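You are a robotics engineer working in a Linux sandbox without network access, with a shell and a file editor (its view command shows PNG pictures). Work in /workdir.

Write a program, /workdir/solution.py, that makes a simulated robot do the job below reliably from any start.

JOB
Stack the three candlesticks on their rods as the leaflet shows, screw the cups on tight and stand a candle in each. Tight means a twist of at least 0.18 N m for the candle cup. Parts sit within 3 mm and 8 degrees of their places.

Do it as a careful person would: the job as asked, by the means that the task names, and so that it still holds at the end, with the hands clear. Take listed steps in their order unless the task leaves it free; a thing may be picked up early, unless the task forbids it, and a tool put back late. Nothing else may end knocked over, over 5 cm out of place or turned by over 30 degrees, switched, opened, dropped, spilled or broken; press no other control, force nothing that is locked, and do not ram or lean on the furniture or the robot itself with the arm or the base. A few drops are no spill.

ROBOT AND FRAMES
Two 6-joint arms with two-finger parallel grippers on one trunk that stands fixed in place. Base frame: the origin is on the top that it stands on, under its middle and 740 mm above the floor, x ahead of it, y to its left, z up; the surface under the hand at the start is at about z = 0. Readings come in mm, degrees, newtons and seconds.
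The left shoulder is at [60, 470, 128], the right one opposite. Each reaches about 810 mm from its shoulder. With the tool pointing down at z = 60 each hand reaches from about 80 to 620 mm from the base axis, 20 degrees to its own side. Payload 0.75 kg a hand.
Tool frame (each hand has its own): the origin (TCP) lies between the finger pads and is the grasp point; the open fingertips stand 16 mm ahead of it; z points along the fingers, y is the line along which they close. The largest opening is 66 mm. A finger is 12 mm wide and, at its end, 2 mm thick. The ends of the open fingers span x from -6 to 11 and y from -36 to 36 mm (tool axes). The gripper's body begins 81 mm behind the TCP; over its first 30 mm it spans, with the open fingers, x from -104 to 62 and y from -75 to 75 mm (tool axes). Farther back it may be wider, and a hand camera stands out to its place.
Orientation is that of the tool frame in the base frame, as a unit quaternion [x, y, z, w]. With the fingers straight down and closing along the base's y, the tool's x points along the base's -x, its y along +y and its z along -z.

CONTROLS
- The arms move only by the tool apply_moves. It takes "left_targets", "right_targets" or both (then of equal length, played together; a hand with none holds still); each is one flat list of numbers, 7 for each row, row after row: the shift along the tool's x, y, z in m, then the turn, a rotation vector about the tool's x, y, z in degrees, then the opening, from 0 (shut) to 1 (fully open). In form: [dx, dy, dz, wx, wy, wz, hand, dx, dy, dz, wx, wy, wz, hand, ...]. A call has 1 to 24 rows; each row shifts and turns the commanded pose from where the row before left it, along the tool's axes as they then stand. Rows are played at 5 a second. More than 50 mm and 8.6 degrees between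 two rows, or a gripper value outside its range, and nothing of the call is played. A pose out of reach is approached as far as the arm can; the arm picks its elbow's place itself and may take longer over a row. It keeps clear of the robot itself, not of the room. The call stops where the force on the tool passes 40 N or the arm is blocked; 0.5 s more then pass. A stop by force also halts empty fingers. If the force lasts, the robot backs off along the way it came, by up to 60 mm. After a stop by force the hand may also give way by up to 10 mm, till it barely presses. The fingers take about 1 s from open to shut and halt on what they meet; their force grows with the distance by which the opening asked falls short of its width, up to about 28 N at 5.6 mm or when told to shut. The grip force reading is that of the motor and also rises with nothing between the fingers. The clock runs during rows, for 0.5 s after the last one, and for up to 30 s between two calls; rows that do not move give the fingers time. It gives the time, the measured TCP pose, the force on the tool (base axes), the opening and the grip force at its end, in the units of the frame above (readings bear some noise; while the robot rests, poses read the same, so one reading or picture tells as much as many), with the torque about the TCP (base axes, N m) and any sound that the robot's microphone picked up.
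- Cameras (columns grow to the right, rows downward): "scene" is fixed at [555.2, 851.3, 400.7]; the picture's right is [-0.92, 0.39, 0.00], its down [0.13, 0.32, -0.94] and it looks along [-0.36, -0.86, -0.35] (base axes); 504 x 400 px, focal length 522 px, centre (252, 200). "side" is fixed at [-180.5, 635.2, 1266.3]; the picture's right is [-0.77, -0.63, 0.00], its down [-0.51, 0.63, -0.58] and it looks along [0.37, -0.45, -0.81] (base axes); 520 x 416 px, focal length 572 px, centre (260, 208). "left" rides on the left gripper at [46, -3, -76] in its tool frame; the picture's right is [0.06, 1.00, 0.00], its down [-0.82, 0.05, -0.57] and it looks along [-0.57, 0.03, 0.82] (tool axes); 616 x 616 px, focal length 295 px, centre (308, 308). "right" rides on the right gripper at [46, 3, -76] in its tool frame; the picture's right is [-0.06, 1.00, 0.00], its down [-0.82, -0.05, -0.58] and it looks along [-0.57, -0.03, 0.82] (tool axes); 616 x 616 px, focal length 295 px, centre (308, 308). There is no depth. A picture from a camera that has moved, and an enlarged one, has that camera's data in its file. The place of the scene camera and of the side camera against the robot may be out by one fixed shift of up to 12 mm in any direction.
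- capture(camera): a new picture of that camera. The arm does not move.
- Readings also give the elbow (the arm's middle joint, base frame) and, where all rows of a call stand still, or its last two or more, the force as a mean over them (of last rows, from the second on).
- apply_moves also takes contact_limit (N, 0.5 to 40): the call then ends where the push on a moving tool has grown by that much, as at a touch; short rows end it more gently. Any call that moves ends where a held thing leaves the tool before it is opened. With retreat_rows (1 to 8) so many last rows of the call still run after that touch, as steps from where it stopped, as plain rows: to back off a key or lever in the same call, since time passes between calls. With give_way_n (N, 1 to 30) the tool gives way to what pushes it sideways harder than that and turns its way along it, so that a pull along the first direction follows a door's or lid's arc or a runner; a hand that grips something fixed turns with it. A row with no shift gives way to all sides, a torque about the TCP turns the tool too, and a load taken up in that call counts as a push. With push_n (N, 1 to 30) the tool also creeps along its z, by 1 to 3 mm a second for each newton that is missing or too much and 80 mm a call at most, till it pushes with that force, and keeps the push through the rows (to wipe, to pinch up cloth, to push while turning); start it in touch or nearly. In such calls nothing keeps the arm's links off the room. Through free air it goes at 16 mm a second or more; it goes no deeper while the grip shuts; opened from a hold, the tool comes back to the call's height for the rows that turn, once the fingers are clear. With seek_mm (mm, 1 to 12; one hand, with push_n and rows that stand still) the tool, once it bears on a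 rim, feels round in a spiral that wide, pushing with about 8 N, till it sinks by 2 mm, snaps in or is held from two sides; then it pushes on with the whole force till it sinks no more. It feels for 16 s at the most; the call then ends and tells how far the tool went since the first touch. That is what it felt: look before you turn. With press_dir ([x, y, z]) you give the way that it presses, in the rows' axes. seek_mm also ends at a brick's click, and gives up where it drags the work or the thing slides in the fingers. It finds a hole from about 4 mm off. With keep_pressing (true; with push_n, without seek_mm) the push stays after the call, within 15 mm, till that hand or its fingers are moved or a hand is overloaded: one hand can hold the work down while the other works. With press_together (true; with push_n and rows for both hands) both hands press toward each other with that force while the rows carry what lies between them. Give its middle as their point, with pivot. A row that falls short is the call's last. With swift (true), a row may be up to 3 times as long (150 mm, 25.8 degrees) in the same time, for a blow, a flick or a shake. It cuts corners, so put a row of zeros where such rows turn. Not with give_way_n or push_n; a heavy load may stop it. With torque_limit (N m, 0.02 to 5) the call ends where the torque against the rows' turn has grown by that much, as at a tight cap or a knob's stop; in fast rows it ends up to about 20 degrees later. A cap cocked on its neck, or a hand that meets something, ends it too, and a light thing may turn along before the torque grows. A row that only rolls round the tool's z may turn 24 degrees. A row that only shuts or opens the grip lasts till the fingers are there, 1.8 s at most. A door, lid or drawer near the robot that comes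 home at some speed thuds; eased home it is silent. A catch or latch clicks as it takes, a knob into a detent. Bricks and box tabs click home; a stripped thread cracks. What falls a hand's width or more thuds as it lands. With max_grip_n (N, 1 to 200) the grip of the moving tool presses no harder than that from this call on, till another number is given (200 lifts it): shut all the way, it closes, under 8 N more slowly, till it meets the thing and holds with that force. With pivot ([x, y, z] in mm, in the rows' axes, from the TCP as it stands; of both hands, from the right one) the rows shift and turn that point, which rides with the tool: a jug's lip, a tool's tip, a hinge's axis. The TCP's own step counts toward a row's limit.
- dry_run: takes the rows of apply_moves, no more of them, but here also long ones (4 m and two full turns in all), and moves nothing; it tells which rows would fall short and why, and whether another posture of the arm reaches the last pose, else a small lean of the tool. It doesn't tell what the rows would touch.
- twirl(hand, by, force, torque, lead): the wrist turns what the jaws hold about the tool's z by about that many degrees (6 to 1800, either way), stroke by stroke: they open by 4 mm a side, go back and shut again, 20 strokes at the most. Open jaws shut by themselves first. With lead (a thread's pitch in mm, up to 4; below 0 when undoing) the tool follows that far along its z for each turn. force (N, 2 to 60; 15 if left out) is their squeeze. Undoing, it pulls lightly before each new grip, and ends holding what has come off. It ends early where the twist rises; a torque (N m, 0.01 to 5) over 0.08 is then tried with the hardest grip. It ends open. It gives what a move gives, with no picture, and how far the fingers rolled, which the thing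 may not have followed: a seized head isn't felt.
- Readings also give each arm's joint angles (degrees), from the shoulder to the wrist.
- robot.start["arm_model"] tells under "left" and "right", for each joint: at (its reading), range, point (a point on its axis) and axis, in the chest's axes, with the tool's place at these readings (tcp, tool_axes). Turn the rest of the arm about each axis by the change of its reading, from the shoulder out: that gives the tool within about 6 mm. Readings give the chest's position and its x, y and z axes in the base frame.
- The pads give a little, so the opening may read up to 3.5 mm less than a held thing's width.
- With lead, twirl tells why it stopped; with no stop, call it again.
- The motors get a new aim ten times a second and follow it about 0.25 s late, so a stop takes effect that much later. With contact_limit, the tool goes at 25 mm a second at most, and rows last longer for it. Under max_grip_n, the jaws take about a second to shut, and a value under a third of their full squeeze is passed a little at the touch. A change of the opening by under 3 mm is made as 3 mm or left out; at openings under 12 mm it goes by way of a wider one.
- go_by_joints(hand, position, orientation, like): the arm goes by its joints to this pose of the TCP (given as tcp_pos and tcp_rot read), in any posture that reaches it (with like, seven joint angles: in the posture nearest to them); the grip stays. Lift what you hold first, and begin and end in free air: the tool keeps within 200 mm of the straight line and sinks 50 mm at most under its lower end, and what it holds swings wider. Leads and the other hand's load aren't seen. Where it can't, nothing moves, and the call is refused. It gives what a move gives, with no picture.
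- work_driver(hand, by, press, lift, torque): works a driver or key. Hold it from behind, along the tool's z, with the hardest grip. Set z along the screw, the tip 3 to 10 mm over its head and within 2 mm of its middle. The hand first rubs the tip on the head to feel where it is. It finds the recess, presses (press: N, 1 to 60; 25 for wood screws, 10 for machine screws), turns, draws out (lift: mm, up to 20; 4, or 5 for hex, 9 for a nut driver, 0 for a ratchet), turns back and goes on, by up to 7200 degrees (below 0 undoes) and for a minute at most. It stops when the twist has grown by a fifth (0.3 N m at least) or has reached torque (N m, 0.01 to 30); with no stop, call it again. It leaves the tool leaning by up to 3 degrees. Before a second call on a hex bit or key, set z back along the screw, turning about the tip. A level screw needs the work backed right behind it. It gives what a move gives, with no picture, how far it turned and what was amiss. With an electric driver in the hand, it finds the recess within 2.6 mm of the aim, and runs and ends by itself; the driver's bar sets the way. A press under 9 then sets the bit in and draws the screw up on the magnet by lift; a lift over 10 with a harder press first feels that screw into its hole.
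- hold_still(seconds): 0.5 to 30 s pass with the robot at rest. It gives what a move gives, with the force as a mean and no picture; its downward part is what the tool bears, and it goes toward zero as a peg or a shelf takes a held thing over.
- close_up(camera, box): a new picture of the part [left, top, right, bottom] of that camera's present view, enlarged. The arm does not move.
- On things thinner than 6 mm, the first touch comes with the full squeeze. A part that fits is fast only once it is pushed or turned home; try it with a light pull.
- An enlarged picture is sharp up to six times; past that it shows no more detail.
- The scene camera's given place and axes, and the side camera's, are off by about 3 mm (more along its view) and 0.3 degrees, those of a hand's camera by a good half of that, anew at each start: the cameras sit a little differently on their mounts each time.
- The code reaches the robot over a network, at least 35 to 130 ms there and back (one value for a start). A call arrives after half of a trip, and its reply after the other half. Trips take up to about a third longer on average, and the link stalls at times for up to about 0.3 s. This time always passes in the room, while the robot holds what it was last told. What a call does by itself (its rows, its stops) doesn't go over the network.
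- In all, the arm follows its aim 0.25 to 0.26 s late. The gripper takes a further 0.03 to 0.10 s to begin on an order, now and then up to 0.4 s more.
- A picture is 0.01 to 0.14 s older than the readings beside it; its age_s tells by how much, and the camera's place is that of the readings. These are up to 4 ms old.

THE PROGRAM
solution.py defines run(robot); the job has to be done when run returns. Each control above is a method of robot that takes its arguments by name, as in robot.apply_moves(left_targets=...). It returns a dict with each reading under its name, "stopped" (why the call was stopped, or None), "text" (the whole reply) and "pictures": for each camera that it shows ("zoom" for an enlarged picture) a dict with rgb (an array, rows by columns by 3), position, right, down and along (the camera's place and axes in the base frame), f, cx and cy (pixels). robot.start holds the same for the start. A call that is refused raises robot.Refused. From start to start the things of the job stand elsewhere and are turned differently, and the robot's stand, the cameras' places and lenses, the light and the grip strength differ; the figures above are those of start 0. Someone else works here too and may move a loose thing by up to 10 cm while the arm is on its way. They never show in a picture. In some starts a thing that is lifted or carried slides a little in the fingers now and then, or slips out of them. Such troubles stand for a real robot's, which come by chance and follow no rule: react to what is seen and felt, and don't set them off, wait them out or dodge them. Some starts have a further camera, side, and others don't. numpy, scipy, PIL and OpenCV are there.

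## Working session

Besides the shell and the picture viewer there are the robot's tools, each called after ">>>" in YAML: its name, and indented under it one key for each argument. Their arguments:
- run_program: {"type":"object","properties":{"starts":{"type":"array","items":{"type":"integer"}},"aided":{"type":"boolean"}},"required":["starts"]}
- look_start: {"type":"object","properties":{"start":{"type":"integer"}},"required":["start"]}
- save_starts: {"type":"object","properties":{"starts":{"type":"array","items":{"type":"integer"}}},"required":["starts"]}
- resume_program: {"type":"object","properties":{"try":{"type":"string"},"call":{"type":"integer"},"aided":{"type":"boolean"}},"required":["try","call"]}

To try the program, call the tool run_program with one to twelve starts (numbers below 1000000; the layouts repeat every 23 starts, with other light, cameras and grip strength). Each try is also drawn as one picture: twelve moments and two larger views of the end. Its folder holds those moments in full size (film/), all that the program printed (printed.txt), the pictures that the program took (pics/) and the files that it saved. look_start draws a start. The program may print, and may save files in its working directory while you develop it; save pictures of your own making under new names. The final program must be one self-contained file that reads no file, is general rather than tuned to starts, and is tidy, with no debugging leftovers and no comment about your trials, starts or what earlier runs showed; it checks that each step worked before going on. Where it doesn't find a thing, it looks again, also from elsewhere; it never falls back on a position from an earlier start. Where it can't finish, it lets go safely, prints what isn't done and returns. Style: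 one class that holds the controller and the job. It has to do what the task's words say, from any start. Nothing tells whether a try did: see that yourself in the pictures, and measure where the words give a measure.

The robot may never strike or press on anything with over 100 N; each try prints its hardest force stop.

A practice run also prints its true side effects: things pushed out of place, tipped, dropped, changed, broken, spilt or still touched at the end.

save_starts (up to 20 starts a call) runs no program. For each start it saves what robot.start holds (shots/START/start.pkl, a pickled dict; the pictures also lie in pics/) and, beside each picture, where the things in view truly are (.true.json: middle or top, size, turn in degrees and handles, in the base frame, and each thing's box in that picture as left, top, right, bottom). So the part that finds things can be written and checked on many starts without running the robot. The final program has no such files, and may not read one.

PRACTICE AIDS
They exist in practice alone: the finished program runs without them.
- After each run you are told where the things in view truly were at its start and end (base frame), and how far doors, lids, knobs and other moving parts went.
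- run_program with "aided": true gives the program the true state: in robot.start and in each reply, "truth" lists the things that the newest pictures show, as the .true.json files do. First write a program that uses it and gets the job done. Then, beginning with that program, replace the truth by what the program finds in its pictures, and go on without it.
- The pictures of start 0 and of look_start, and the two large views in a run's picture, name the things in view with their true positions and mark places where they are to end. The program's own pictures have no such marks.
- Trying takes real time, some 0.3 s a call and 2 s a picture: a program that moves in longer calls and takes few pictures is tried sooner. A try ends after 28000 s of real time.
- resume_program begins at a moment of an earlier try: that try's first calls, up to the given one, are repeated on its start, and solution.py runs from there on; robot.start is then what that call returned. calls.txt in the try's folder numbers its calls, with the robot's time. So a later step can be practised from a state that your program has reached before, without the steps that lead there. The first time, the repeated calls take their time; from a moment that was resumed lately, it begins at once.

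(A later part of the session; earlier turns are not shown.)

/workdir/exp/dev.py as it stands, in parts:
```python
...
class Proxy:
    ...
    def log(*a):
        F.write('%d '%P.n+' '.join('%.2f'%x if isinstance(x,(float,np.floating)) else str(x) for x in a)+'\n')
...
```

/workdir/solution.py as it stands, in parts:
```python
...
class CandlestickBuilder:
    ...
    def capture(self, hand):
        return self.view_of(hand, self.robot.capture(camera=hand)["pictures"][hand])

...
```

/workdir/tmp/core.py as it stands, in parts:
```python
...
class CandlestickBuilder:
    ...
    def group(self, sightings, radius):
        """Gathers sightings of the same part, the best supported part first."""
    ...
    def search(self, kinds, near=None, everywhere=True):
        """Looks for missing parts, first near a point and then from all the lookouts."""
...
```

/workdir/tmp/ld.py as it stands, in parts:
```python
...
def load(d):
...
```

```bash
cd /workdir; cat exp/dev.py; cat exp/full.py; cat exp/e11.py; ls runs/037_start120 | head -40; cat tmp/drift.py
```

```text
import pickle,time,os,json,traceback
np.set_printoptions(precision=1,suppress=True,linewidth=220)
VERBOSE=0
class Proxy:
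    def __init__(s,robot): s.r=robot; s.n=0; s.start=robot.start; s.Refused=robot.Refused; s.log=None
    def __getattr__(s,name):
        f=getattr(s.r,name)
        def call(**k):
            s.n+=1
            try: r=f(**k)
            except s.Refused as e: s.log('REFUSED',name,str(e)[:200]); raise
            if 'out of reach' in r['text']: s.log('SHORT',[l for l in r['text'].splitlines() if 'out of reach' in l][0][40:200])
            if r.get('stopped'): s.log('STOP',name,r['stopped'].split('; the comm')[0][:200])
            for l in r['text'].splitlines():
                if name in('apply_moves','go_by_joints') and not l.startswith(('left_','right_','chest','clock','stopped')) and 'out of reach' not in l and 'allow a turn' not in l and 'so far' not in l: s.log('TEXT',l[:150])
            return r
        return call
def harness(robot,ck=None):
    cv2.setNumThreads(1)
    P=Proxy(robot); F=open('log.txt','w',buffering=1); tiles=[]; t0=time.time()
    def log(*a):
        F.write('%d '%P.n+' '.join('%.2f'%x if isinstance(x,(float,np.floating)) else str(x) for x in a)+'\n')
    P.log=log
    if ck:
        B=CandlestickBuilder.__new__(CandlestickBuilder); P.n,d=pickle.load(open(ck,'rb')); B.lost=[]; B.rods_known=True; B.chosen=[]; B.shunned=[]; B.__dict__.update(d); B.robot=P; B.state=robot.start; [vars(x).setdefault('loose',False) for r in B.rods for x in r.stack]
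    else: B=CandlestickBuilder(P)
    B.log=log
    def wrap(name,before=None,after=None):
        f=getattr(B,name,None)
        if f is None: return
        def g(*a,**k):
            if before: before(*a,**k)
            try: r=f(*a,**k)
            except RuntimeError as e:
                if not getattr(e,'told',0): e.told=1; log('SETBACK',name,e)
                raise
            if after: after(r,*a,**k)
            return r
        setattr(B,name,g)
    last={}
    wrap('locate',after=lambda r,*a,**k:last.update(fit=r))
    def insp(r,hand,kind,guess,*a,**k):
        s=last.pop('fit',None)
        if s is None: return log('  inspect',kind,'out of view')
        log('  inspect',kind,'OK' if r else 'REJECTED','sc',s.score,'col',s.colour,'at',s.centre,'d',s.centre-guess,'tilt %.1f'%angle_between(s.axis,UP))
        v=s.view; size=220; px=B.outline(v,s.kind,s.centre,s.axis,2 if kind=='rod' else 3)[1]; u=(px.min(0)+px.max(0))/2; k=size/2/max(np.abs(px-u).max()*1.3,16)
        im=cv2.resize(cv2.warpAffine(v.rgb,np.array([[2*k,0,size-2*k*(u[0]-.5)-.5],[0,2*k,size-2*k*(u[1]-.5)-.5]]),(2*size,2*size)),(size,size),interpolation=cv2.INTER_AREA)
        for p in (px-u)*k+size/2-.5: cv2.circle(im,tuple(int(x*16) for x in p),10,(0,80,255) if r else (255,0,0),-1,cv2.LINE_AA,4)
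        cv2.putText(im,'%d %s %.2f'%(P.n,kind,s.score),(2,12),0,.45,(255,0,255),1,cv2.LINE_AA); os.makedirs('tiles',exist_ok=True); cv2.imwrite('tiles/%04d.jpg'%P.n,im[:,:,::-1])
    wrap('inspect',before=lambda *a,**k:last.pop('fit',0),after=insp)
    def save(*a,**k):
        d={k:v for k,v in vars(B).items() if not callable(v) and k not in('robot','state','groups')}; d['groups']=[]
        pickle.dump((P.n,d),open('ck_%d.pkl'%P.n,'wb'))
    wrap('move_one',before=lambda kind,rods:(save(),log('MOVE',kind,'t=%.0f real=%.0f cpu=%.0f'%(B.state['clock'],time.time()-t0,time.process_time()))))
    wrap('pick',before=lambda h,p,t:log('pick',h,p.kind,p.centre,p.axis,'tilt',t),after=lambda r,h,p,t:log('  gap',B.finger_gap(h)))
    def ml(r,h):
        l=B.arms[h].load; log('  load',l.centre,'t %.1f y %.1f'%(np.degrees(np.arctan2(-l.axis[0],-l.axis[2])),np.degrees(l.axis[1])))
    wrap('measure_load',after=ml)
    wrap('set_down',before=lambda h,c,a:log('set_down',h,c,a))
    wrap('line_up',after=lambda r,h,rod:log('  lined',r[0],'off',B.load_centre(h)-r[0]))
    wrap('lower',after=lambda r,h,s,d,R,**k:log('  lower',d,'sunk',r,'off',B.load_centre(h)-s,'F',np.array(B.state[h+'_force'])))
    wrap('search',before=lambda kinds,near=None,**k:[q for q in kinds if B.missing(q)>0] and log('search',[q for q in kinds if B.missing(q)>0],near))
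    wrap('adopt',after=lambda r,s:log('  adopt',r.kind,r.centre,r.axis,getattr(s,'support',''),[round(float(x.score),2) for x in getattr(s,'sightings',[])] or getattr(s,'score','')))
    wrap('measure_rods',after=lambda r:log('rods',[x.tip for x in B.rods]))
    wrap('plan_drag',after=lambda r,o:(save(),log('DRAG',r[0] and r[0].tip,r[1],r[2][:,:2].ravel())))
    wrap('find_rods',after=lambda r:log('rods',[x.tip for x in B.rods]))
    for n in('lose','find_rods','move_one','put_aside','draw_plank','put_on','screw_on','check_seat','look_again','recover','go','survey','tighten'): wrap(n)
    wrap('screw_on_again',before=lambda r:log('AGAIN',r.tip))
    def mp(r,views):
        st=np.full((len(views),*PLAN_SHAPE,3),255,np.uint8); n=0
        for l,v in zip(st,views):
            im,c=B.flatten(v,v.rgb,20); l[c]=im[c]; n=n+c
        st.sort(0); B.planim=np.take_along_axis(st,(n//2)[None,...,None],0)[0].copy()
    def drawmap(*a):
        im=B.__dict__.pop('planim')
        for pr in [*B.obstacles(),B.mat]:
            pr=pr.copy(); pr[2]=999; im[abs(distances(np.dstack([B.cells,0*B.cells[...,0]]),pr)[...,0])<1.3]=(0,0,255)
        cv2.imwrite('map.png',im.transpose(1,0,2)[::-1,::-1,::-1])
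    wrap('map_table',after=mp); wrap('survey',after=drawmap)
    def ln(r,h,p,R=None,*a,**k):
        if VERBOSE: log('     line miss',B.tool(h)[0]-p,'trim',B.arms[h].trim,B.arms[h].heading.astype(int),'F',np.array(B.state[h+'_force']))
    wrap('line',after=ln)
    wrap('twist',before=lambda h,*a,**k:last.update(p0=B.tool(h)[0]),after=lambda r,h,a,sp,**k:log('  twist to %.0f'%np.degrees(B.joints(h)[5]),k.get('torque_limit',''),'T',B.state[h+'_wrist_torque'][2],'gap',B.finger_gap(h),'moved',B.tool(h)[0]-last.get('p0',0)))
    def gm(r,h,goal):
        m=B.tool(h)[0]-B.pose(h,goal)[0]
        if np.linalg.norm(m)>9: log('  GOMISS',m)
    wrap('go',after=gm)
    def cm(r,h,p,R,hs,*a,**k):
        m=B.tool(h)[0]-p-B.way_out(h,p,R)*hs[-1]
        if np.linalg.norm(m)>4 and not a: log('  CLOSEMISS',m)
    wrap('close_in',after=cm)
    B.save=save
    return B
def run(robot):
    B=harness(robot)
    try: B.build()
    except Exception as e: B.log(traceback.format_exc()); print(repr(e))
    B.log('END t=%.0f cpu=%.0f rss=%d'%(B.state['clock'],time.process_time(),__import__('resource').getrusage(0).ru_maxrss/1024)); B.save()
def run(robot):
    B=harness(robot,'/workdir/runs/034_start129/ck_802.pkl')
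    f=B.play; on={'v':False}
    def play(hand,*a,**k):
        r=f(hand,*a,**k)
        if on['v']:
            t=robot.capture(camera='scene').get('truth')
            t=t['things'] if isinstance(t,dict) else t
            p=[x for x in t if 'plank' in x['name']]
            B.log('      PLANK',p and (p[0]['centre'],p[0]['yaw'],p[0]['tilt']),'q6 %.1f'%np.degrees(B.joints(hand)[5]),'tcp',B.tool(hand)[0],'F',np.array(B.state[hand+'_force']),'T',B.state[hand+'_wrist_torque'][2],'gap',B.finger_gap(hand))
        return r
    B.play=play
    g=B.screw_on
    def so(*a): on['v']=True; return g(*a)
    B.screw_on=so
    try: B.persist(partial(B.advance,'cup',(1,)),2)
    except Exception as e: B.log(traceback.format_exc()); print(repr(e))
calls.txt
ck_1082.pkl
ck_1104.pkl
ck_1124.pkl
ck_1146.pkl
ck_305.pkl
ck_325.pkl
ck_348.pkl
ck_374.pkl
ck_399.pkl
ck_425.pkl
ck_449.pkl
ck_472.pkl
ck_496.pkl
ck_518.pkl
ck_541.pkl
ck_558.pkl
ck_580.pkl
ck_603.pkl
ck_624.pkl
ck_643.pkl
ck_664.pkl
ck_757.pkl
ck_850.pkl
ck_950.pkl
ck_968.pkl
ck_984.pkl
film
film.png
log.txt
map.png
pics
printed.txt
solution.py
tiles
import re,sys,numpy as np,glob
np.set_printoptions(precision=1,suppress=True,linewidth=200)
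num=lambda s:np.array([float(x) for x in s.split()])
for d in sys.argv[1:]:
    hand=None; on=False; rows=[]
    for l in open(d+'/log.txt'):
        m=re.search(r'pick (\w+) cup',l)
        if m: hand=m.group(1); on=True; prev=None; out=[]; first=None
        if ('MOVE' in l or 'END' in l) and on:
            if first is not None: print(d[-8:],hand,first[:2],'r=%.0f'%np.linalg.norm(first[:2]-sh),'z=%.0f'%first[2],' '.join(out))
            on=False
        if not on: continue
        sh=np.array([60,470 if hand=='left' else -470])
        m=re.search(r'lined \[(.*?)\]',l)
        if m: prev=first=num(m.group(1)); st=False; tq='S'
        m=re.search(r'twist to \S+ (0\.\d+) .*moved \[(.*?)\]',l)
        if m and prev is not None:
            if m.group(1)!='0.08': tq='T'
        if 'twist to -' in l and prev is not None: st=True
        m=re.search(r'inspect cup OK.* at \[(.*?)\]',l)
        if m and prev is not None and st:
            p=num(m.group(1)); rad=(p[:2]-sh)/np.linalg.norm(p[:2]-sh); tan=np.array([-rad[1],rad[0]]); dd=(p-prev)[:2]
            out.append('%s(%.0f,%.0f)'%(tq,dd@rad,dd@tan)); prev=p; tq=''
```

```bash
cd /workdir; grep -n "screw_on\|start_thread\|tighten" runs/037_start153/log.txt | head; tail -c 600 runs/037_start153/calls.txt; grep -c . runs/037_start153/log.txt
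```

```text
524.8 s close_up
1606 2530.1 s apply_moves
1607 2530.1 s close_up
1608 2531.8 s apply_moves
1609 2533.1 s apply_moves
1610 2534.5 s apply_moves
1611 2535.8 s apply_moves
1612 2537.6 s apply_moves
1613 2537.7 s close_up
1614 2541.0 s apply_moves
1615 2541.0 s close_up
1616 2541.1 s close_up
1617 2542.8 s apply_moves
1618 2544.1 s apply_moves
1619 2545.5 s apply_moves
1620 2547.1 s apply_moves
1621 2548.4 s apply_moves
1622 2549.8 s apply_moves
1623 2550.5 s apply_moves
1624 2552.1 s apply_moves
1625 2553.9 s apply_moves
1626 2553.9 s close_up
1627 2555.4 s apply_moves
1628 2559.3 s apply_moves
561
```

```bash
cd /workdir; awk '$1>=850 && $1<=952' runs/037_start120/log.txt | cut -c1-170; ls runs/037_start120/pics | tail -3; cat runs/037_start120/pics/$(ls runs/037_start120/pics | grep json | tail -1)
```

```text
850   inspect rod OK sc 0.28 col 1.00 at [245.2 -99.7 129.9] d [-2.4 -1.2 -0.1] tilt 0.0
850 rods [array([384.1,  48.4, 130. ]), array([314.8, -24.2, 185. ]), array([245.1, -99.8, 130. ])]
850 MOVE cup t=1292 real=1442 cpu=97
850 pick right cup [450.4 -59.2  26.3] [0. 0. 1.] tilt 0
852   inspect cup OK sc 0.47 col 0.86 at [450.8 -59.1  26.4] d [0.4 0.  0. ] tilt 0.1
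858   inspect cup OK sc 0.45 col 0.86 at [451.  -60.8  75.1] d [ 0.1 -0.3  0.4] tilt 0.3
858   load [-0.4 -0.1 12.5] t -0.3 y 0.2
858   gap 31.00
860   inspect cup OK sc 0.41 col 0.80 at [264.4 -96.  159.2] d [-0. -0.  0.] tilt 0.1
860   load [-0.4 -0.2 12.5] t -0.2 y 0.2
861   inspect rod OK sc 0.35 col 1.00 at [245.1 -97.8 132.1] d [-0.1  1.9  2.1] tilt 0.0
866   lined [245.6 -97.8 147. ] off [-0.   0.2  3.2]
868   twist to 165 0.08 T 0.05 gap 31.00 moved [ 0.8  0.7 -0.5]
869   inspect cup OK sc 0.41 col 0.84 at [245.6 -97.5 140.6] d [ 0.  -0.1  0.1] tilt 0.3
869   load [-0.5 -0.1 12.4] t -0.4 y -0.2
872   twist to -163  T -0.04 gap 56.00 moved [-0.4 -0.2  0.6]
873   inspect cup OK sc 0.40 col 0.82 at [245.7 -97.2 140.4] d [ 0.1  0.6 -0.1] tilt 0.0
880   twist to 166 0.08 T 0.08 gap 31.30 moved [-0.1  0.3 -1.4]
883   twist to -163  T -0.03 gap 56.30 moved [-0.7  0.2  0.8]
884   inspect cup OK sc 0.38 col 0.82 at [245.7 -97.3 139.4] d [ 0.  -0.1 -1.1] tilt 0.0
891   twist to 165 0.08 T 0.09 gap 31.30 moved [-0.4  0.5 -1.6]
894   twist to -163  T -0.02 gap 56.30 moved [-0.4  0.2  0.5]
895   inspect cup OK sc 0.39 col 0.86 at [245.8 -97.  138. ] d [ 0.1  0.3 -1.4] tilt 0.0
903   twist to 165 0.08 T 0.08 gap 31.30 moved [-0.5  0.5 -1.5]
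906   twist to -163  T -0.05 gap 56.30 moved [-0.1  0.3  0.7]
907   inspect cup OK sc 0.39 col 0.85 at [245.9 -96.6 137. ] d [ 0.1  0.4 -1. ] tilt 0.0
916   twist to 166 0.08 T 0.10 gap 31.30 moved [-0.1  0.4 -1.5]
919   twist to -163  T -0.02 gap 56.30 moved [-0.3  0.2  0.4]
920   inspect cup OK sc 0.38 col 0.83 at [245.9 -96.7 135.6] d [-0.  -0.1 -1.4] tilt 0.0
927 STOP apply_moves stopped in row 5 (right hand): the torque grew by the amount asked
927   twist to -146 0.08 T -0.15 gap 31.00 moved [ 0.   0.1 -0.1]
933   twist to -29  T 0.03 gap 56.00 moved [ 0.2 -0.1  0.2]
934   inspect cup OK sc 0.42 col 0.82 at [246.2 -96.9 135.9] d [ 0.3 -0.2  0.2] tilt 0.0
942 STOP apply_moves stopped in row 9 (right hand): the torque grew by the amount asked
942   twist to -12 0.26 T -0.23 gap 31.30 moved [ 1.  -0.3 -0.1]
943   twist to -8 1.00 T 0.39 gap 31.30 moved [ 0.2 -0.1 -0. ]
950   inspect cup OK sc 0.45 col 0.91 at [247.7 -96.5 135.9] d [ 1.4  0.5 -0.1] tilt 0.4
950 MOVE cup t=1496 real=1767 cpu=98
950 pick left cup [131.5 -39.5  15.7] [-1.  -0.2  0. ] tilt 115
983_zoom.png
997_zoom.json
997_zoom.png
{"position": [244.2, -146.3, 243.0], "right": [-0.9998, 0.0172, -0.0079], "down": [0.0097, 0.8221, 0.5693], "along": [0.0163, 0.5691, -0.822], "f": 1151.5, "cx": 319.7, "cy": 557.5, "age_s": 0.029}
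```

```bash
cd /workdir; awk '$1>=757 && $1<=850' runs/037_start120/log.txt | cut -c1-170; echo; grep -n "MOVE cup" runs/037_start15[23]/log.txt runs/037_start13[57]/log.txt
```

```text
757   inspect cup OK sc 0.44 col 0.91 at [314.  -25.5 190.2] d [-0.8 -0.8 -0.8] tilt 0.5
757 MOVE cup t=1118 real=1319 cpu=94
757 pick right cup [ 282.  -319.5   26. ] [0. 0. 1.] tilt 0
759   inspect cup OK sc 0.49 col 0.84 at [ 280.1 -321.5   25.2] d [-1.8 -2.  -0.8] tilt 0.1
765   inspect cup OK sc 0.43 col 0.86 at [ 278.7 -323.8   73.4] d [-0.1 -0.8  0.3] tilt 0.6
765   load [ 0.7 -0.2 12.5] t 0.2 y -0.4
765   gap 30.40
767   inspect cup OK sc 0.42 col 0.89 at [ 325.9 -108.9  159. ] d [-0.  -0.1  0. ] tilt 0.4
767   load [ 0.8 -0.2 12.5] t 0.2 y -0.2
768   inspect rod REJECTED sc 0.13 col 1.00 at [ 314.2 -117.6  129.6] d [ 0.   6.9 -0.4] tilt 0.0
769   inspect rod REJECTED sc 0.13 col 1.00 at [ 326.1 -119.2  147.7] d [12.   5.4 17.7] tilt 0.0
769 SETBACK line_up a rod was not where it had been
769 set_down right [450. -60.  26.] [0. 0. 1.]
771   inspect cup OK sc 0.40 col 0.83 at [448.9 -60.4  50.2] d [ 0.  0. -0.] tilt 0.2
771   load [ 0.7 -0.2 12.5] t 0.2 y -0.3
775   adopt cup [450. -60.  26.] [0. 0. 1.]  
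777   inspect cup OK sc 0.50 col 0.87 at [450.4 -59.2  26.3] d [0.4 0.8 0.3] tilt 0.1
780   inspect rod REJECTED sc 0.06 col 1.00 at [329.6  59.5 105.5] d [ 14.1 -16.4 -24.5] tilt 0.0
781   inspect rod REJECTED sc 0.18 col 1.00 at [335.1  77.2 139.1] d [19.6  1.3  9.1] tilt 0.0
783   inspect rod REJECTED sc 0.04 col 1.00 at [322.3  79.1 128.5] d [ 6.8  3.3 -1.5] tilt 0.0
784   inspect rod REJECTED sc 0.08 col 1.00 at [323.6  61.8 143.9] d [  8.1 -14.1  13.9] tilt 0.0
787   inspect rod REJECTED sc 0.05 col 1.00 at [319.8  71.  138.2] d [ 4.3 -4.8  8.2] tilt 0.0
788   inspect rod REJECTED sc 0.20 col 1.00 at [324.8  58.2 105.7] d [  9.3 -17.6 -24.3] tilt 0.0
845   inspect rod OK sc 0.36 col 1.00 at [383.8  49.6 132.1] d [1.4 0.4 2.1] tilt 0.0
847   inspect cup OK sc 0.46 col 0.86 at [314.8 -24.2 192.7] d [-0.2  0.4  1.7] tilt 0.0
850   inspect rod OK sc 0.28 col 1.00 at [245.2 -99.7 129.9] d [-2.4 -1.2 -0.1] tilt 0.0
850 rods [array([384.1,  48.4, 130. ]), array([314.8, -24.2, 185. ]), array([245.1, -99.8, 130. ])]
850 MOVE cup t=1292 real=1442 cpu=97
850 pick right cup [450.4 -59.2  26.3] [0. 0. 1.] tilt 0

runs/037_start152/log.txt:214:637 MOVE cup t=822 real=921 cpu=90
runs/037_start152/log.txt:246:730 MOVE cup t=997 real=1197 cpu=91
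runs/037_start152/log.txt:278:826 MOVE cup t=1185 real=1519 cpu=93
runs/037_start152/log.txt:285:833 MOVE cup t=1196 real=1528 cpu=94
runs/037_start152/log.txt:296:849 MOVE cup t=1222 real=1549 cpu=95
runs/037_start153/log.txt:276:891 MOVE cup t=1255 real=1216 cpu=104
runs/037_start153/log.txt:308:981 MOVE cup t=1433 real=1539 cpu=105
runs/037_start153/log.txt:337:1081 MOVE cup t=1614 real=1656 cpu=108
runs/037_start153/log.txt:374:1162 MOVE cup t=1726 real=1911 cpu=110
runs/037_start153/log.txt:400:1258 MOVE cup t=1897 real=2058 cpu=113
runs/037_start153/log.txt:432:1350 MOVE cup t=2074 real=2351 cpu=114
runs/037_start153/log.txt:434:1350 MOVE cup t=2074 real=2352 cpu=115
runs/037_start153/log.txt:438:1383 MOVE cup t=2133 real=2389 cpu=117
runs/037_start153/log.txt:449:1401 MOVE cup t=2164 real=2413 cpu=118
runs/037_start135/log.txt:266:868 MOVE cup t=1219 real=1224 cpu=106
runs/037_start135/log.txt:298:959 MOVE cup t=1400 real=1543 cpu=107
runs/037_start135/log.txt:309:976 MOVE cup t=1427 real=1566 cpu=109
runs/037_start135/log.txt:341:1072 MOVE cup t=1615 real=1886 cpu=110
runs/037_start135/log.txt:352:1088 MOVE cup t=1638 real=1908 cpu=111
runs/037_start137/log.txt:224:682 MOVE cup t=878 real=991 cpu=92
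runs/037_start137/log.txt:256:775 MOVE cup t=1053 real=1270 cpu=94
runs/037_start137/log.txt:288:871 MOVE cup t=1239 real=1583 cpu=95
```

```bash
cd /workdir; awk '$1>=664 && $1<=757' runs/037_start120/log.txt | cut -c1-150; cat > tmp/yaw.py <<'E'
import sys,json,glob,re,numpy as np,cv2
d='runs/'+sys.argv[1]; a,b=int(sys.argv[2]),int(sys.argv[3])
fs=sorted(glob.glob(d+'/pics/*.png'),key=lambda f:int(re.search(r'/(\d+)_',f).group(1)))
print(len(fs),fs[:6],fs[-3:])
E
python3 tmp/yaw.py 037_start120 664 757; grep -c "close_up\|capture" runs/037_start120/calls.txt
```

```text
664   inspect plate OK sc 0.50 col 0.84 at [ 314.7 -124.2  113.9] d [ 0.6  0.3 -0.1] tilt 0.5
664 MOVE cup t=925 real=994 cpu=92
664 pick right cup [ 477.1 -334.5   26. ] [0. 0. 1.] tilt 0
666   inspect cup OK sc 0.47 col 0.87 at [ 476.7 -334.7   26.2] d [-0.4 -0.2  0.1] tilt 0.4
672   inspect cup OK sc 0.40 col 0.79 at [ 474.8 -336.2   73.3] d [-0.7 -0.3 -0.3] tilt 0.3
672   load [ 0.7 -0.1 12.4] t -0.2 y -0.3
672   gap 30.20
674   inspect cup OK sc 0.41 col 0.78 at [291.2  -8.7 215.2] d [-0.  0. -0.] tilt 0.4
674   load [ 0.7 -0.1 12.4] t -0.2 y -0.2
675   inspect rod OK sc 0.41 col 1.00 at [313.7 -25.1 188. ] d [-0.8 -1.5  3. ] tilt 0.0
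680   lined [314.1 -24.4 202. ] off [-0.2 -0.   3.5]
683   twist to 166 0.08 T 0.03 gap 30.20 moved [-1.8 -1.5  0.3]
684   inspect cup OK sc 0.36 col 0.87 at [312.1 -24.3 196.6] d [ 0.   0.1 -0. ] tilt 0.6
684   load [ 0.8 -0.1 12.4] t 0.1 y 0.1
687   twist to -162  T 0.00 gap 56.30 moved [0.3 0.7 1.7]
688   inspect cup OK sc 0.40 col 0.80 at [314.6 -24.7 195.7] d [ 0.6 -0.4 -0.8] tilt 0.0
695   twist to 166 0.08 T 0.05 gap 30.20 moved [-0.2  0.1 -1. ]
698   twist to -162  T -0.01 gap 56.30 moved [ 1.6  1.1 -0.5]
699   inspect cup OK sc 0.41 col 0.83 at [314.3 -25.  194.6] d [-0.4 -0.3 -1.1] tilt 0.0
709   twist to 166 0.08 T 0.04 gap 30.20 moved [-0.2  0.4 -2. ]
712   twist to -162  T -0.05 gap 56.30 moved [-0.1  0.4 -0.1]
713   inspect cup OK sc 0.39 col 0.81 at [314.4 -25.  193.4] d [ 0.2  0.  -1.2] tilt 0.0
723   twist to 166 0.08 T 0.06 gap 30.40 moved [-0.2  1.3 -2.2]
726   twist to -163  T -0.04 gap 56.30 moved [1.8 0.6 1.3]
727   inspect cup OK sc 0.42 col 0.85 at [315.  -24.1 192.3] d [ 0.6  0.8 -1.2] tilt 0.0
736 STOP apply_moves stopped in row 13 (right hand): the torque grew by the amount asked
736   twist to 136 0.08 T -0.21 gap 30.40 moved [-0.6  0.3 -2.6]
742   twist to -29  T -0.01 gap 56.30 moved [-0.1 -0.1  0.7]
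743   inspect cup OK sc 0.43 col 0.78 at [314.8 -24.7 191.4] d [-0.1 -0.6 -0.9] tilt 0.0
749 STOP apply_moves stopped in row 11 (right hand): the torque grew by the amount asked
749   twist to -6 0.26 T -0.30 gap 30.40 moved [ 0.6 -0.8 -0.5]
750   twist to -2 1.00 T 0.31 gap 30.20 moved [-0.1 -0.1 -0. ]
757   inspect cup OK sc 0.44 col 0.91 at [314.  -25.5 190.2] d [-0.8 -0.8 -0.8] tilt 0.5
757 MOVE cup t=1118 real=1319 cpu=94
757 pick right cup [ 282.  -319.5   26. ] [0. 0. 1.] tilt 0
420 ['runs/037_start120/pics/272_zoom.png', 'runs/037_start120/pics/252_zoom.png', 'runs/037_start120/pics/258_zoom.png', 'runs/037_start120/pics/075_zoom.png', 'runs/037_start120/pics/130_zoom.png', 'runs/037_start120/pics/528_zoom.png'] ['runs/037_start120/pics/149_zoom.png', 'runs/037_start120/pics/212_right.png', 'runs/037_start120/pics/084_left.png']
416
```

```bash
cd /workdir; cat > tmp/yaw.py <<'E'
import sys,json,glob,re,os,numpy as np,cv2
rows=[]
for arg in sys.argv[1:]:
    name,a,b=arg.split(':'); d='runs/'+name; a,b=int(a),int(b)
    fs=sorted(glob.glob(d+'/pics/*.png'),key=lambda f:int(os.path.basename(f).split('_')[0]))
    fs=[f for f in fs if not os.path.basename(f).startswith('000')]
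    cs=[int(l.split()[0]) for l in open(d+'/calls.txt') if re.search('close_up|capture',l) and l.split()[0].isdigit()]
    ims=[]
    for c,f in zip(cs,fs):
        if a<=c<=b:
            im=cv2.imread(f); j=json.load(open(f[:-4]+'.json'))
            im=cv2.resize(im,(230,230),interpolation=cv2.INTER_AREA); cv2.putText(im,'%s %d'%(name[-3:],c),(2,14),0,.5,(255,0,255),1); ims.append(im)
    ims=(ims+[ims[0]*0]*8)[:8]; rows.append(np.hstack(ims))
cv2.imwrite('tmp/m.png',np.vstack(rows))
E
awk '$1>=637 && $1<=730' runs/037_start152/log.txt | grep -v "load\|gap [0-9.]*$" | cut -c1-120; python3 tmp/yaw.py 037_start120:684:757
```

```text
637   inspect plate OK sc 0.52 col 0.81 at [ 312.2 -130.9  113.8] d [ 0.3 -0.2 -0.2] tilt 0.4
637 MOVE cup t=822 real=921 cpu=90
637 pick left cup [457.6 201.6  26.1] [0. 0. 1.] tilt 0
640   inspect cup OK sc 0.46 col 0.87 at [457.2 202.1  26.4] d [-0.3  0.6  0.3] tilt 0.1
646   inspect cup OK sc 0.46 col 0.87 at [453.4 202.1  71.3] d [-0.2  0.4 -0.3] tilt 0.5
648   inspect cup OK sc 0.43 col 0.84 at [333.7  51.2 163.7] d [0. 0. 0.] tilt 0.6
649   inspect rod OK sc 0.39 col 1.00 at [318.1  71.1 132.5] d [-0.   1.1  2.5] tilt 0.0
655   lined [318.   70.6 147. ] off [ 0.2 -0.1  3.5]
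657   twist to 166 0.08 T 0.03 gap 31.20 moved [ 0.1  0.8 -0.7]
658   inspect cup OK sc 0.43 col 0.90 at [318.3  69.8 140.9] d [-0.   0.   0.2] tilt 0.5
661   twist to -163  T -0.02 gap 56.10 moved [ 0.  -0.3  0.6]
662   inspect cup OK sc 0.43 col 0.83 at [317.8  70.  140.6] d [-0.1 -0.6 -0.3] tilt 0.0
671   twist to 166 0.08 T 0.06 gap 31.20 moved [ 0.  -0.1 -1.5]
674   twist to -163  T -0.05 gap 56.10 moved [0.8 0.1 0.3]
675   inspect cup OK sc 0.43 col 0.86 at [317.9  70.  139.5] d [ 0.1  0.  -1.2] tilt 0.0
684   twist to 166 0.08 T 0.05 gap 30.60 moved [ 1.1 -0.5 -1.7]
687   twist to -162  T -0.02 gap 56.40 moved [ 0.2 -0.   0.2]
688   inspect cup OK sc 0.43 col 0.86 at [318.5  69.8 138.5] d [ 0.6 -0.2 -1. ] tilt 0.0
696   twist to 166 0.08 T 0.04 gap 30.30 moved [ 0.8  0.1 -2.2]
699   twist to -162  T 0.00 gap 56.40 moved [ 0.  -0.   0.5]
700   inspect cup OK sc 0.43 col 0.82 at [318.6  69.5 137.5] d [ 0.1 -0.3 -1. ] tilt 0.0
708 STOP apply_moves stopped in row 19 (left hand): the torque grew by the amount asked
708   twist to 165 0.08 T 0.00 gap 30.30 moved [ 0.3 -0.2 -2.3]
714   twist to -28  T -0.02 gap 56.40 moved [0.  0.1 0. ]
715   inspect cup OK sc 0.43 col 0.84 at [318.5  69.8 136.4] d [-0.   0.2 -1.1] tilt 0.0
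722 STOP apply_moves stopped in row 7 (left hand): the torque grew by the amount asked
722   twist to -16 0.26 T -0.13 gap 31.20 moved [ 0.  -0.4  0. ]
723   twist to -12 1.00 T 0.27 gap 31.20 moved [-0.1 -0.1  0. ]
730   inspect cup OK sc 0.44 col 0.90 at [318.6  69.8 136.5] d [0.  0.1 0.5] tilt 0.3
730 MOVE cup t=997 real=1197 cpu=91
730 pick right cup [ 352.8 -446.6   25.9] [0. 0. 1.] tilt 0
```

View /workdir/tmp/m.png

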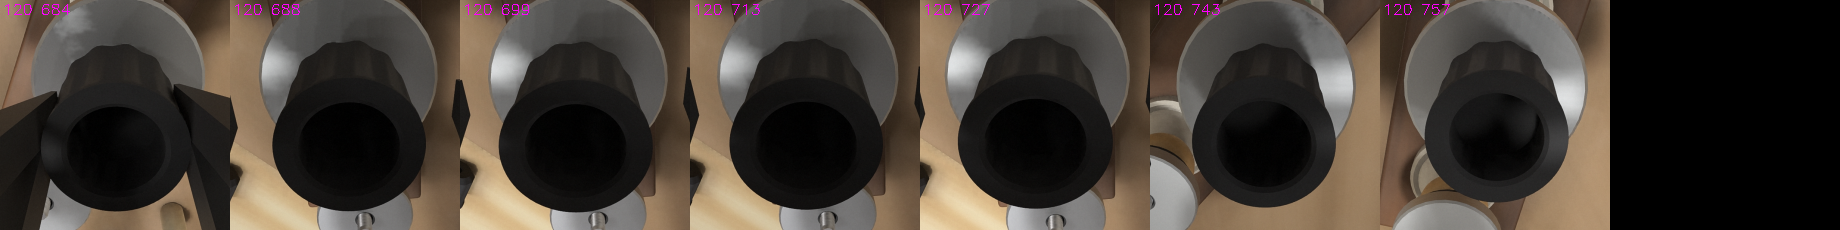

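```bash
cd /workdir; cat > tmp/snug.py <<'E'
import re,sys
for d in sys.argv[1:]:
    out=None
    for l in open(d+'/log.txt'):
        m=re.search(r'pick (\w+) cup',l)
        if m or 'MOVE candle' in l:
            if out and len(out)>2: print(d[-3:],*out)
            out=[m.group(1)[0]] if m else None
        if out is None: continue
        m=re.search(r'lined \[(.*?)\]',l)
        if m: out.append('z%s'%m.group(1).split()[-1])
        m=re.search(r'stopped in row (\d+)',l)
        if m: out.append('[row%s'%m.group(1))
        m=re.search(r'twist to (\S+) (\d\.\d+) T (\S+)',l)
        if m: out.append('%s@%s%s'%(m.group(1),m.group(3),'' if m.group(2)=='0.08' else '('+m.group(2)+')'))
E
python3 tmp/snug.py runs/037_start*
```

```text
120 r z202. 166@0.03 166@0.05 166@0.04 166@0.06 [row13 136@-0.21 [row11 -6@-0.30(0.26) -2@0.31(1.00)
120 r z147. 165@0.05 166@0.08 165@0.09 165@0.08 166@0.10 [row5 -146@-0.15 [row9 -12@-0.23(0.26) -8@0.39(1.00)
120 l z147. 166@0.06 166@0.08 166@0.02 166@0.07 165@0.10 [row5 -149@-0.12 [row9 -10@-0.21(0.26) -6@0.49(1.00)
126 r z202. 167@0.07 166@0.08 166@0.06 166@0.07 [row13 140@-0.20 [row7 -16@-0.26(0.26) -12@0.43(1.00)
126 l z147. 165@0.08 165@0.09 166@0.02 165@0.12 [row17 156@-0.24 [row6 -18@-0.19(0.26) -14@0.40(1.00)
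126 r z147. 166@0.07 166@0.04 166@0.02 165@0.04 [row5 92@-0.18 [row6 -18@-0.13(0.26) -15@0.45(1.00)
132 r z147. 166@0.07 166@0.03 166@0.05 165@0.08 [row6 100@-0.23 [row6 -17@-0.22(0.26) -14@0.37(1.00)
132 r z202. 165@0.07 166@0.10 166@0.02 166@0.05 [row12 133@-0.27 [row9 -10@-0.20(0.26) -6@0.39(1.00)
132 l z147. 166@0.07 166@0.00 166@0.04 166@0.08 [row10 123@-0.19 [row6 -19@-0.06(0.26) -15@0.45(1.00)
134 r z202. 166@0.07 165@0.10 166@0.09 166@0.10 [row10 124@-0.18 [row6 -18@-0.12(0.26) -15@0.40(1.00)
134 r z147. 166@0.11 166@0.10 166@0.04 166@0.08 166@0.07 [row9 -129@-0.21 [row8 -15@-0.12(0.26) -11@0.49(1.00)
134 l z147. 165@0.10 165@0.06 166@0.07 166@0.02 [row9 116@-0.22 [row6 -20@-0.10(0.26) -16@0.44(1.00)
135 l z147. 166@0.05 166@0.07 166@0.06 166@0.04 [row17 158@-0.25 [row7 -16@-0.21(0.26) -13@0.42(1.00)
135 r z147. 166@0.07 166@0.08 166@0.05 166@0.06 [row7 107@-0.23 [row11 -4@-0.27(0.26) -0@0.47(1.00)
135 r z202. 166@-0.01 165@0.10 165@0.03 165@0.06 [row18 156@-0.21 [row8 -13@-0.26(0.26) -9@0.36(1.00)
136 r z202. 166@0.04 166@0.07 166@0.04 166@0.07 [row14 142@-0.17 [row6 -18@-0.18(0.26) -14@0.39(1.00)
136 r z147. 166@0.06 166@0.03 166@0.00 166@0.02 [row10 122@-0.21 [row7 -16@-0.14(0.26) -13@0.49(1.00)
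136 l z147. 166@0.08 166@0.05 166@0.11 166@0.06 [row12 127@-0.21 [row8 -14@-0.16(0.26) -11@0.41(1.00)
137 l z147. 166@0.06 166@0.03 166@0.07 166@0.07 [row13 140@-0.18 [row6 -20@-0.23(0.26) -16@0.31(1.00)
137 r z147. 166@0.08 166@0.07 166@0.12 166@0.07 [row9 112@-0.22 [row5 -21@-0.09(0.26) -17@0.39(1.00)
137 r z202. 165@0.06 165@0.07 165@0.07 165@0.07 [row11 122@-0.23 [row11 -5@-0.22(0.26) -1@0.42(1.00)
150 r z202. 165@0.08 165@0.10 165@0.05 165@0.08 [row13 132@-0.21 [row9 -10@-0.31(0.26) -7@0.39(1.00)
150 r z147. 165@0.08 165@0.08 165@0.03 165@0.08 [row16 147@-0.16 [row7 -16@-0.08(0.26) -13@0.47(1.00)
150 l z147. 166@0.11 166@0.04 166@0.09 166@0.07 [row6 102@-0.21 [row8 -12@-0.24(0.26) -8@0.40(1.00)
152 l z147. 166@0.03 166@0.06 166@0.05 166@0.04 [row19 165@0.00 [row7 -16@-0.13(0.26) -12@0.27(1.00)
152 r z147. 166@0.08 166@0.08 166@0.06 166@0.08 [row7 108@-0.20 [row13 -1@-0.39(0.26) 1@0.42(1.00)
152 r z202. 166@0.05 166@0.12 165@0.07 166@0.09 [row10 118@-0.24 [row7 -16@-0.08(0.26) -12@0.44(1.00)
153 l z202. 166@0.06 166@0.05 166@0.06 166@0.07 [row18 160@-0.18 [row11 -3@-0.23(0.26) -0@0.42(1.00)
153 r z147. 165@0.06 [row4 [row4 [row4 [row4 [row4 [row4 [row4 [row4 [row4 [row4 [row4 [row4
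153 r z147. 166@0.05 166@0.06 166@0.05 166@0.06 [row15 25@-0.16 [row7 -15@-0.08(0.26) -12@0.44(1.00)
153 l z147. 166@0.07 166@0.03 166@0.08 165@0.10 [row6 103@-0.24 [row8 -13@-0.27(0.26) -10@0.37(1.00)
```

```bash
cd /workdir; awk '$1>=726 && $1<=738' runs/037_start120/calls.txt; cat > exp/e13.py <<'E'
def run(robot):
    def show(tag,r):
        t=robot.capture(camera='scene').get('truth')
        t=t['things'] if isinstance(t,dict) else t
        p=[x for x in t if 'plank' in x['name']]
        print(tag,'T',r['right_wrist_torque'][2],'q6',r['right_joint angles'][-1],'F',r['right_force'],'plank',p and p[0]['yaw'],(r.get('stopped') or '')[:60])
    show('start',robot.start)
    show('back',robot.apply_moves(right_targets=[0,0,0,0,0,-3,0]))
    show('on',robot.apply_moves(right_targets=[0,0,0,0,0,5,0]*18,torque_limit=0.08))
E
cp exp/e13.py solution.py
```

```text
726 1062.3 s apply_moves
727 1062.4 s close_up
728 1064.0 s apply_moves
729 1065.4 s apply_moves
730 1066.9 s apply_moves
731 1068.3 s apply_moves
732 1069.8 s apply_moves
733 1072.0 s apply_moves
734 1077.6 s apply_moves
735 1083.1 s apply_moves
736 1086.6 s apply_moves
737 1087.5 s apply_moves
738 1088.9 s apply_moves
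```

>>> resume_program:
  try: "037_start120"
  call: 735
  aided: true

```text
start 120: the program ran to its end; ended at 1088 s after 5 calls; force stops 0; side effects: sticks cup1 is still touched; picture: runs/038_start120/film.png
truly, at the start (base frame, mm): candlestick plank middle [315.0, -15.0, 97.0], turned -90.0 degrees; bell foot middle [280.0, -475.0, 19.0], turned 38.0 degrees; large bead middle [480.0, -94.0, 25.0], turned 141.0 degrees; turned disc middle [218.0, -151.0, 15.0], turned -7.0 degrees; drip plate middle [468.0, -240.0, 14.0], turned 12.0 degrees; dinner candle middle [301.0, -222.0, 52.0], turned -131.0 degrees; bell foot middle [194.0, 56.0, 21.0], turned -137.0 degrees; turned spool middle [379.0, -476.0, 23.0], turned -150.0 degrees; large bead middle [438.0, 493.0, 16.0], turned -3.0 degrees; turned disc middle [259.0, 389.0, 15.0], turned 103.0 degrees; small bead middle [228.0, 316.0, 20.0], turned 116.0 degrees; drip plate middle [443.0, 42.0, 14.0], turned 36.0 degrees; dinner candle middle [238.0, -248.0, 52.0], turned 15.0 degrees; bell foot middle [173.0, 250.0, 21.0], turned 116.0 degrees; large bead middle [457.0, 368.0, 25.0], turned 46.0 degrees; turned disc middle [178.0, 411.0, 15.0], turned -176.0 degrees
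truly, at the end (base frame, mm): candlestick plank middle [312.0, -25.0, 97.0], turned -133.0 degrees; bell foot middle [244.0, -98.0, 53.0], turned 109.0 degrees; large bead middle [244.0, -98.0, 81.0], turned 119.0 degrees; turned disc middle [312.0, -25.0, 137.0], turned 39.0 degrees; drip plate middle [244.0, -98.0, 114.0], turned -24.0 degrees; dinner candle middle [301.0, -222.0, 52.0], turned -131.0 degrees; bell foot middle [313.0, -25.0, 53.0], turned 85.0 degrees; turned spool middle [312.0, -26.0, 82.0], turned -106.0 degrees; large bead middle [313.0, -26.0, 115.0], turned -106.0 degrees; turned disc middle [381.0, 47.0, 103.0], turned 60.0 degrees; small bead middle [312.0, -26.0, 153.0], turned -6.0 degrees; drip plate middle [381.0, 47.0, 114.0], turned 28.0 degrees; dinner candle middle [238.0, -248.0, 52.0], turned 15.0 degrees; bell foot middle [381.0, 47.0, 53.0], turned 117.0 degrees; large bead middle [381.0, 48.0, 81.0], turned -48.0 degrees; turned disc middle [244.0, -98.0, 103.0], turned 155.0 degrees
start T 0.06 q6 77.0 F [-7.7, -10.8, 0.0] plank -133.0 
back T -0.05 q6 75.0 F [1.0, 3.7, 8.4] plank -133.0 
on T -0.13 q6 121.8 F [-2.2, -2.2, -0.5] plank -133.0 stopped in row 11 (right hand): the torque grew by the amoun
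```

```bash
cd /workdir; cat > tmp/yaw.py <<'E'
import sys,json,glob,re,os,numpy as np,cv2
rows=[]
for arg in sys.argv[1:]:
    name,a,b,cx,cy,y0,y1=arg.split(':'); d='runs/'+name; a,b=int(a),int(b); c=np.array([float(cx),float(cy),0])
    fs=sorted(glob.glob(d+'/pics/*.png'),key=lambda f:int(os.path.basename(f).split('_')[0]))
    fs=[f for f in fs if not os.path.basename(f).startswith('000')]
    cs=[int(l.split()[0]) for l in open(d+'/calls.txt') if re.search('close_up|capture',l) and l.split()[0].isdigit()]
    ims=[]
    for n,f in zip(cs,fs):
        if a<=n<=b:
            im=cv2.imread(f); j=json.load(open(f[:-4]+'.json')); A=np.array([j['right'],j['down'],j['along']])
            im=cv2.copyMakeBorder(im,150,150,150,150,0)
            def P(p):
                s=A@(p-j['position']); return tuple(int(x) for x in (s[0]/s[2]*j['f']+j['cx']+150,s[1]/s[2]*j['f']+j['cy']+150)) if s[2]>5 else None
            for yaw,col in((float(y0),(0,255,0)),(float(y1),(0,0,255))):
                u=np.array([np.cos(np.radians(yaw)),np.sin(np.radians(yaw)),0]); v=np.array([-u[1],u[0],0])
                for s in(-1,1):
                    p=P(c+u*100*s+[0,0,130])
                    if p: cv2.circle(im,p,14,col,4)
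                    for t in np.arange(-150,151,4):
                        p=P(c+u*t+v*45*s+[0,0,41])
                        if p: cv2.circle(im,p,3,col,-1)
            im=cv2.resize(im,(380,380),interpolation=cv2.INTER_AREA); cv2.putText(im,'%s %d'%(name[-3:],n),(2,14),0,.5,(255,0,255),1); ims.append(im)
    ims=(ims+[ims[0]*0]*8)[:8]; rows+= [np.hstack(ims[:4]),np.hstack(ims[4:])]
cv2.imwrite('tmp/m.png',np.vstack(rows))
E
python3 tmp/yaw.py 037_start120:675:757:314:-25:-90:-133
```

```text
(no output)
```

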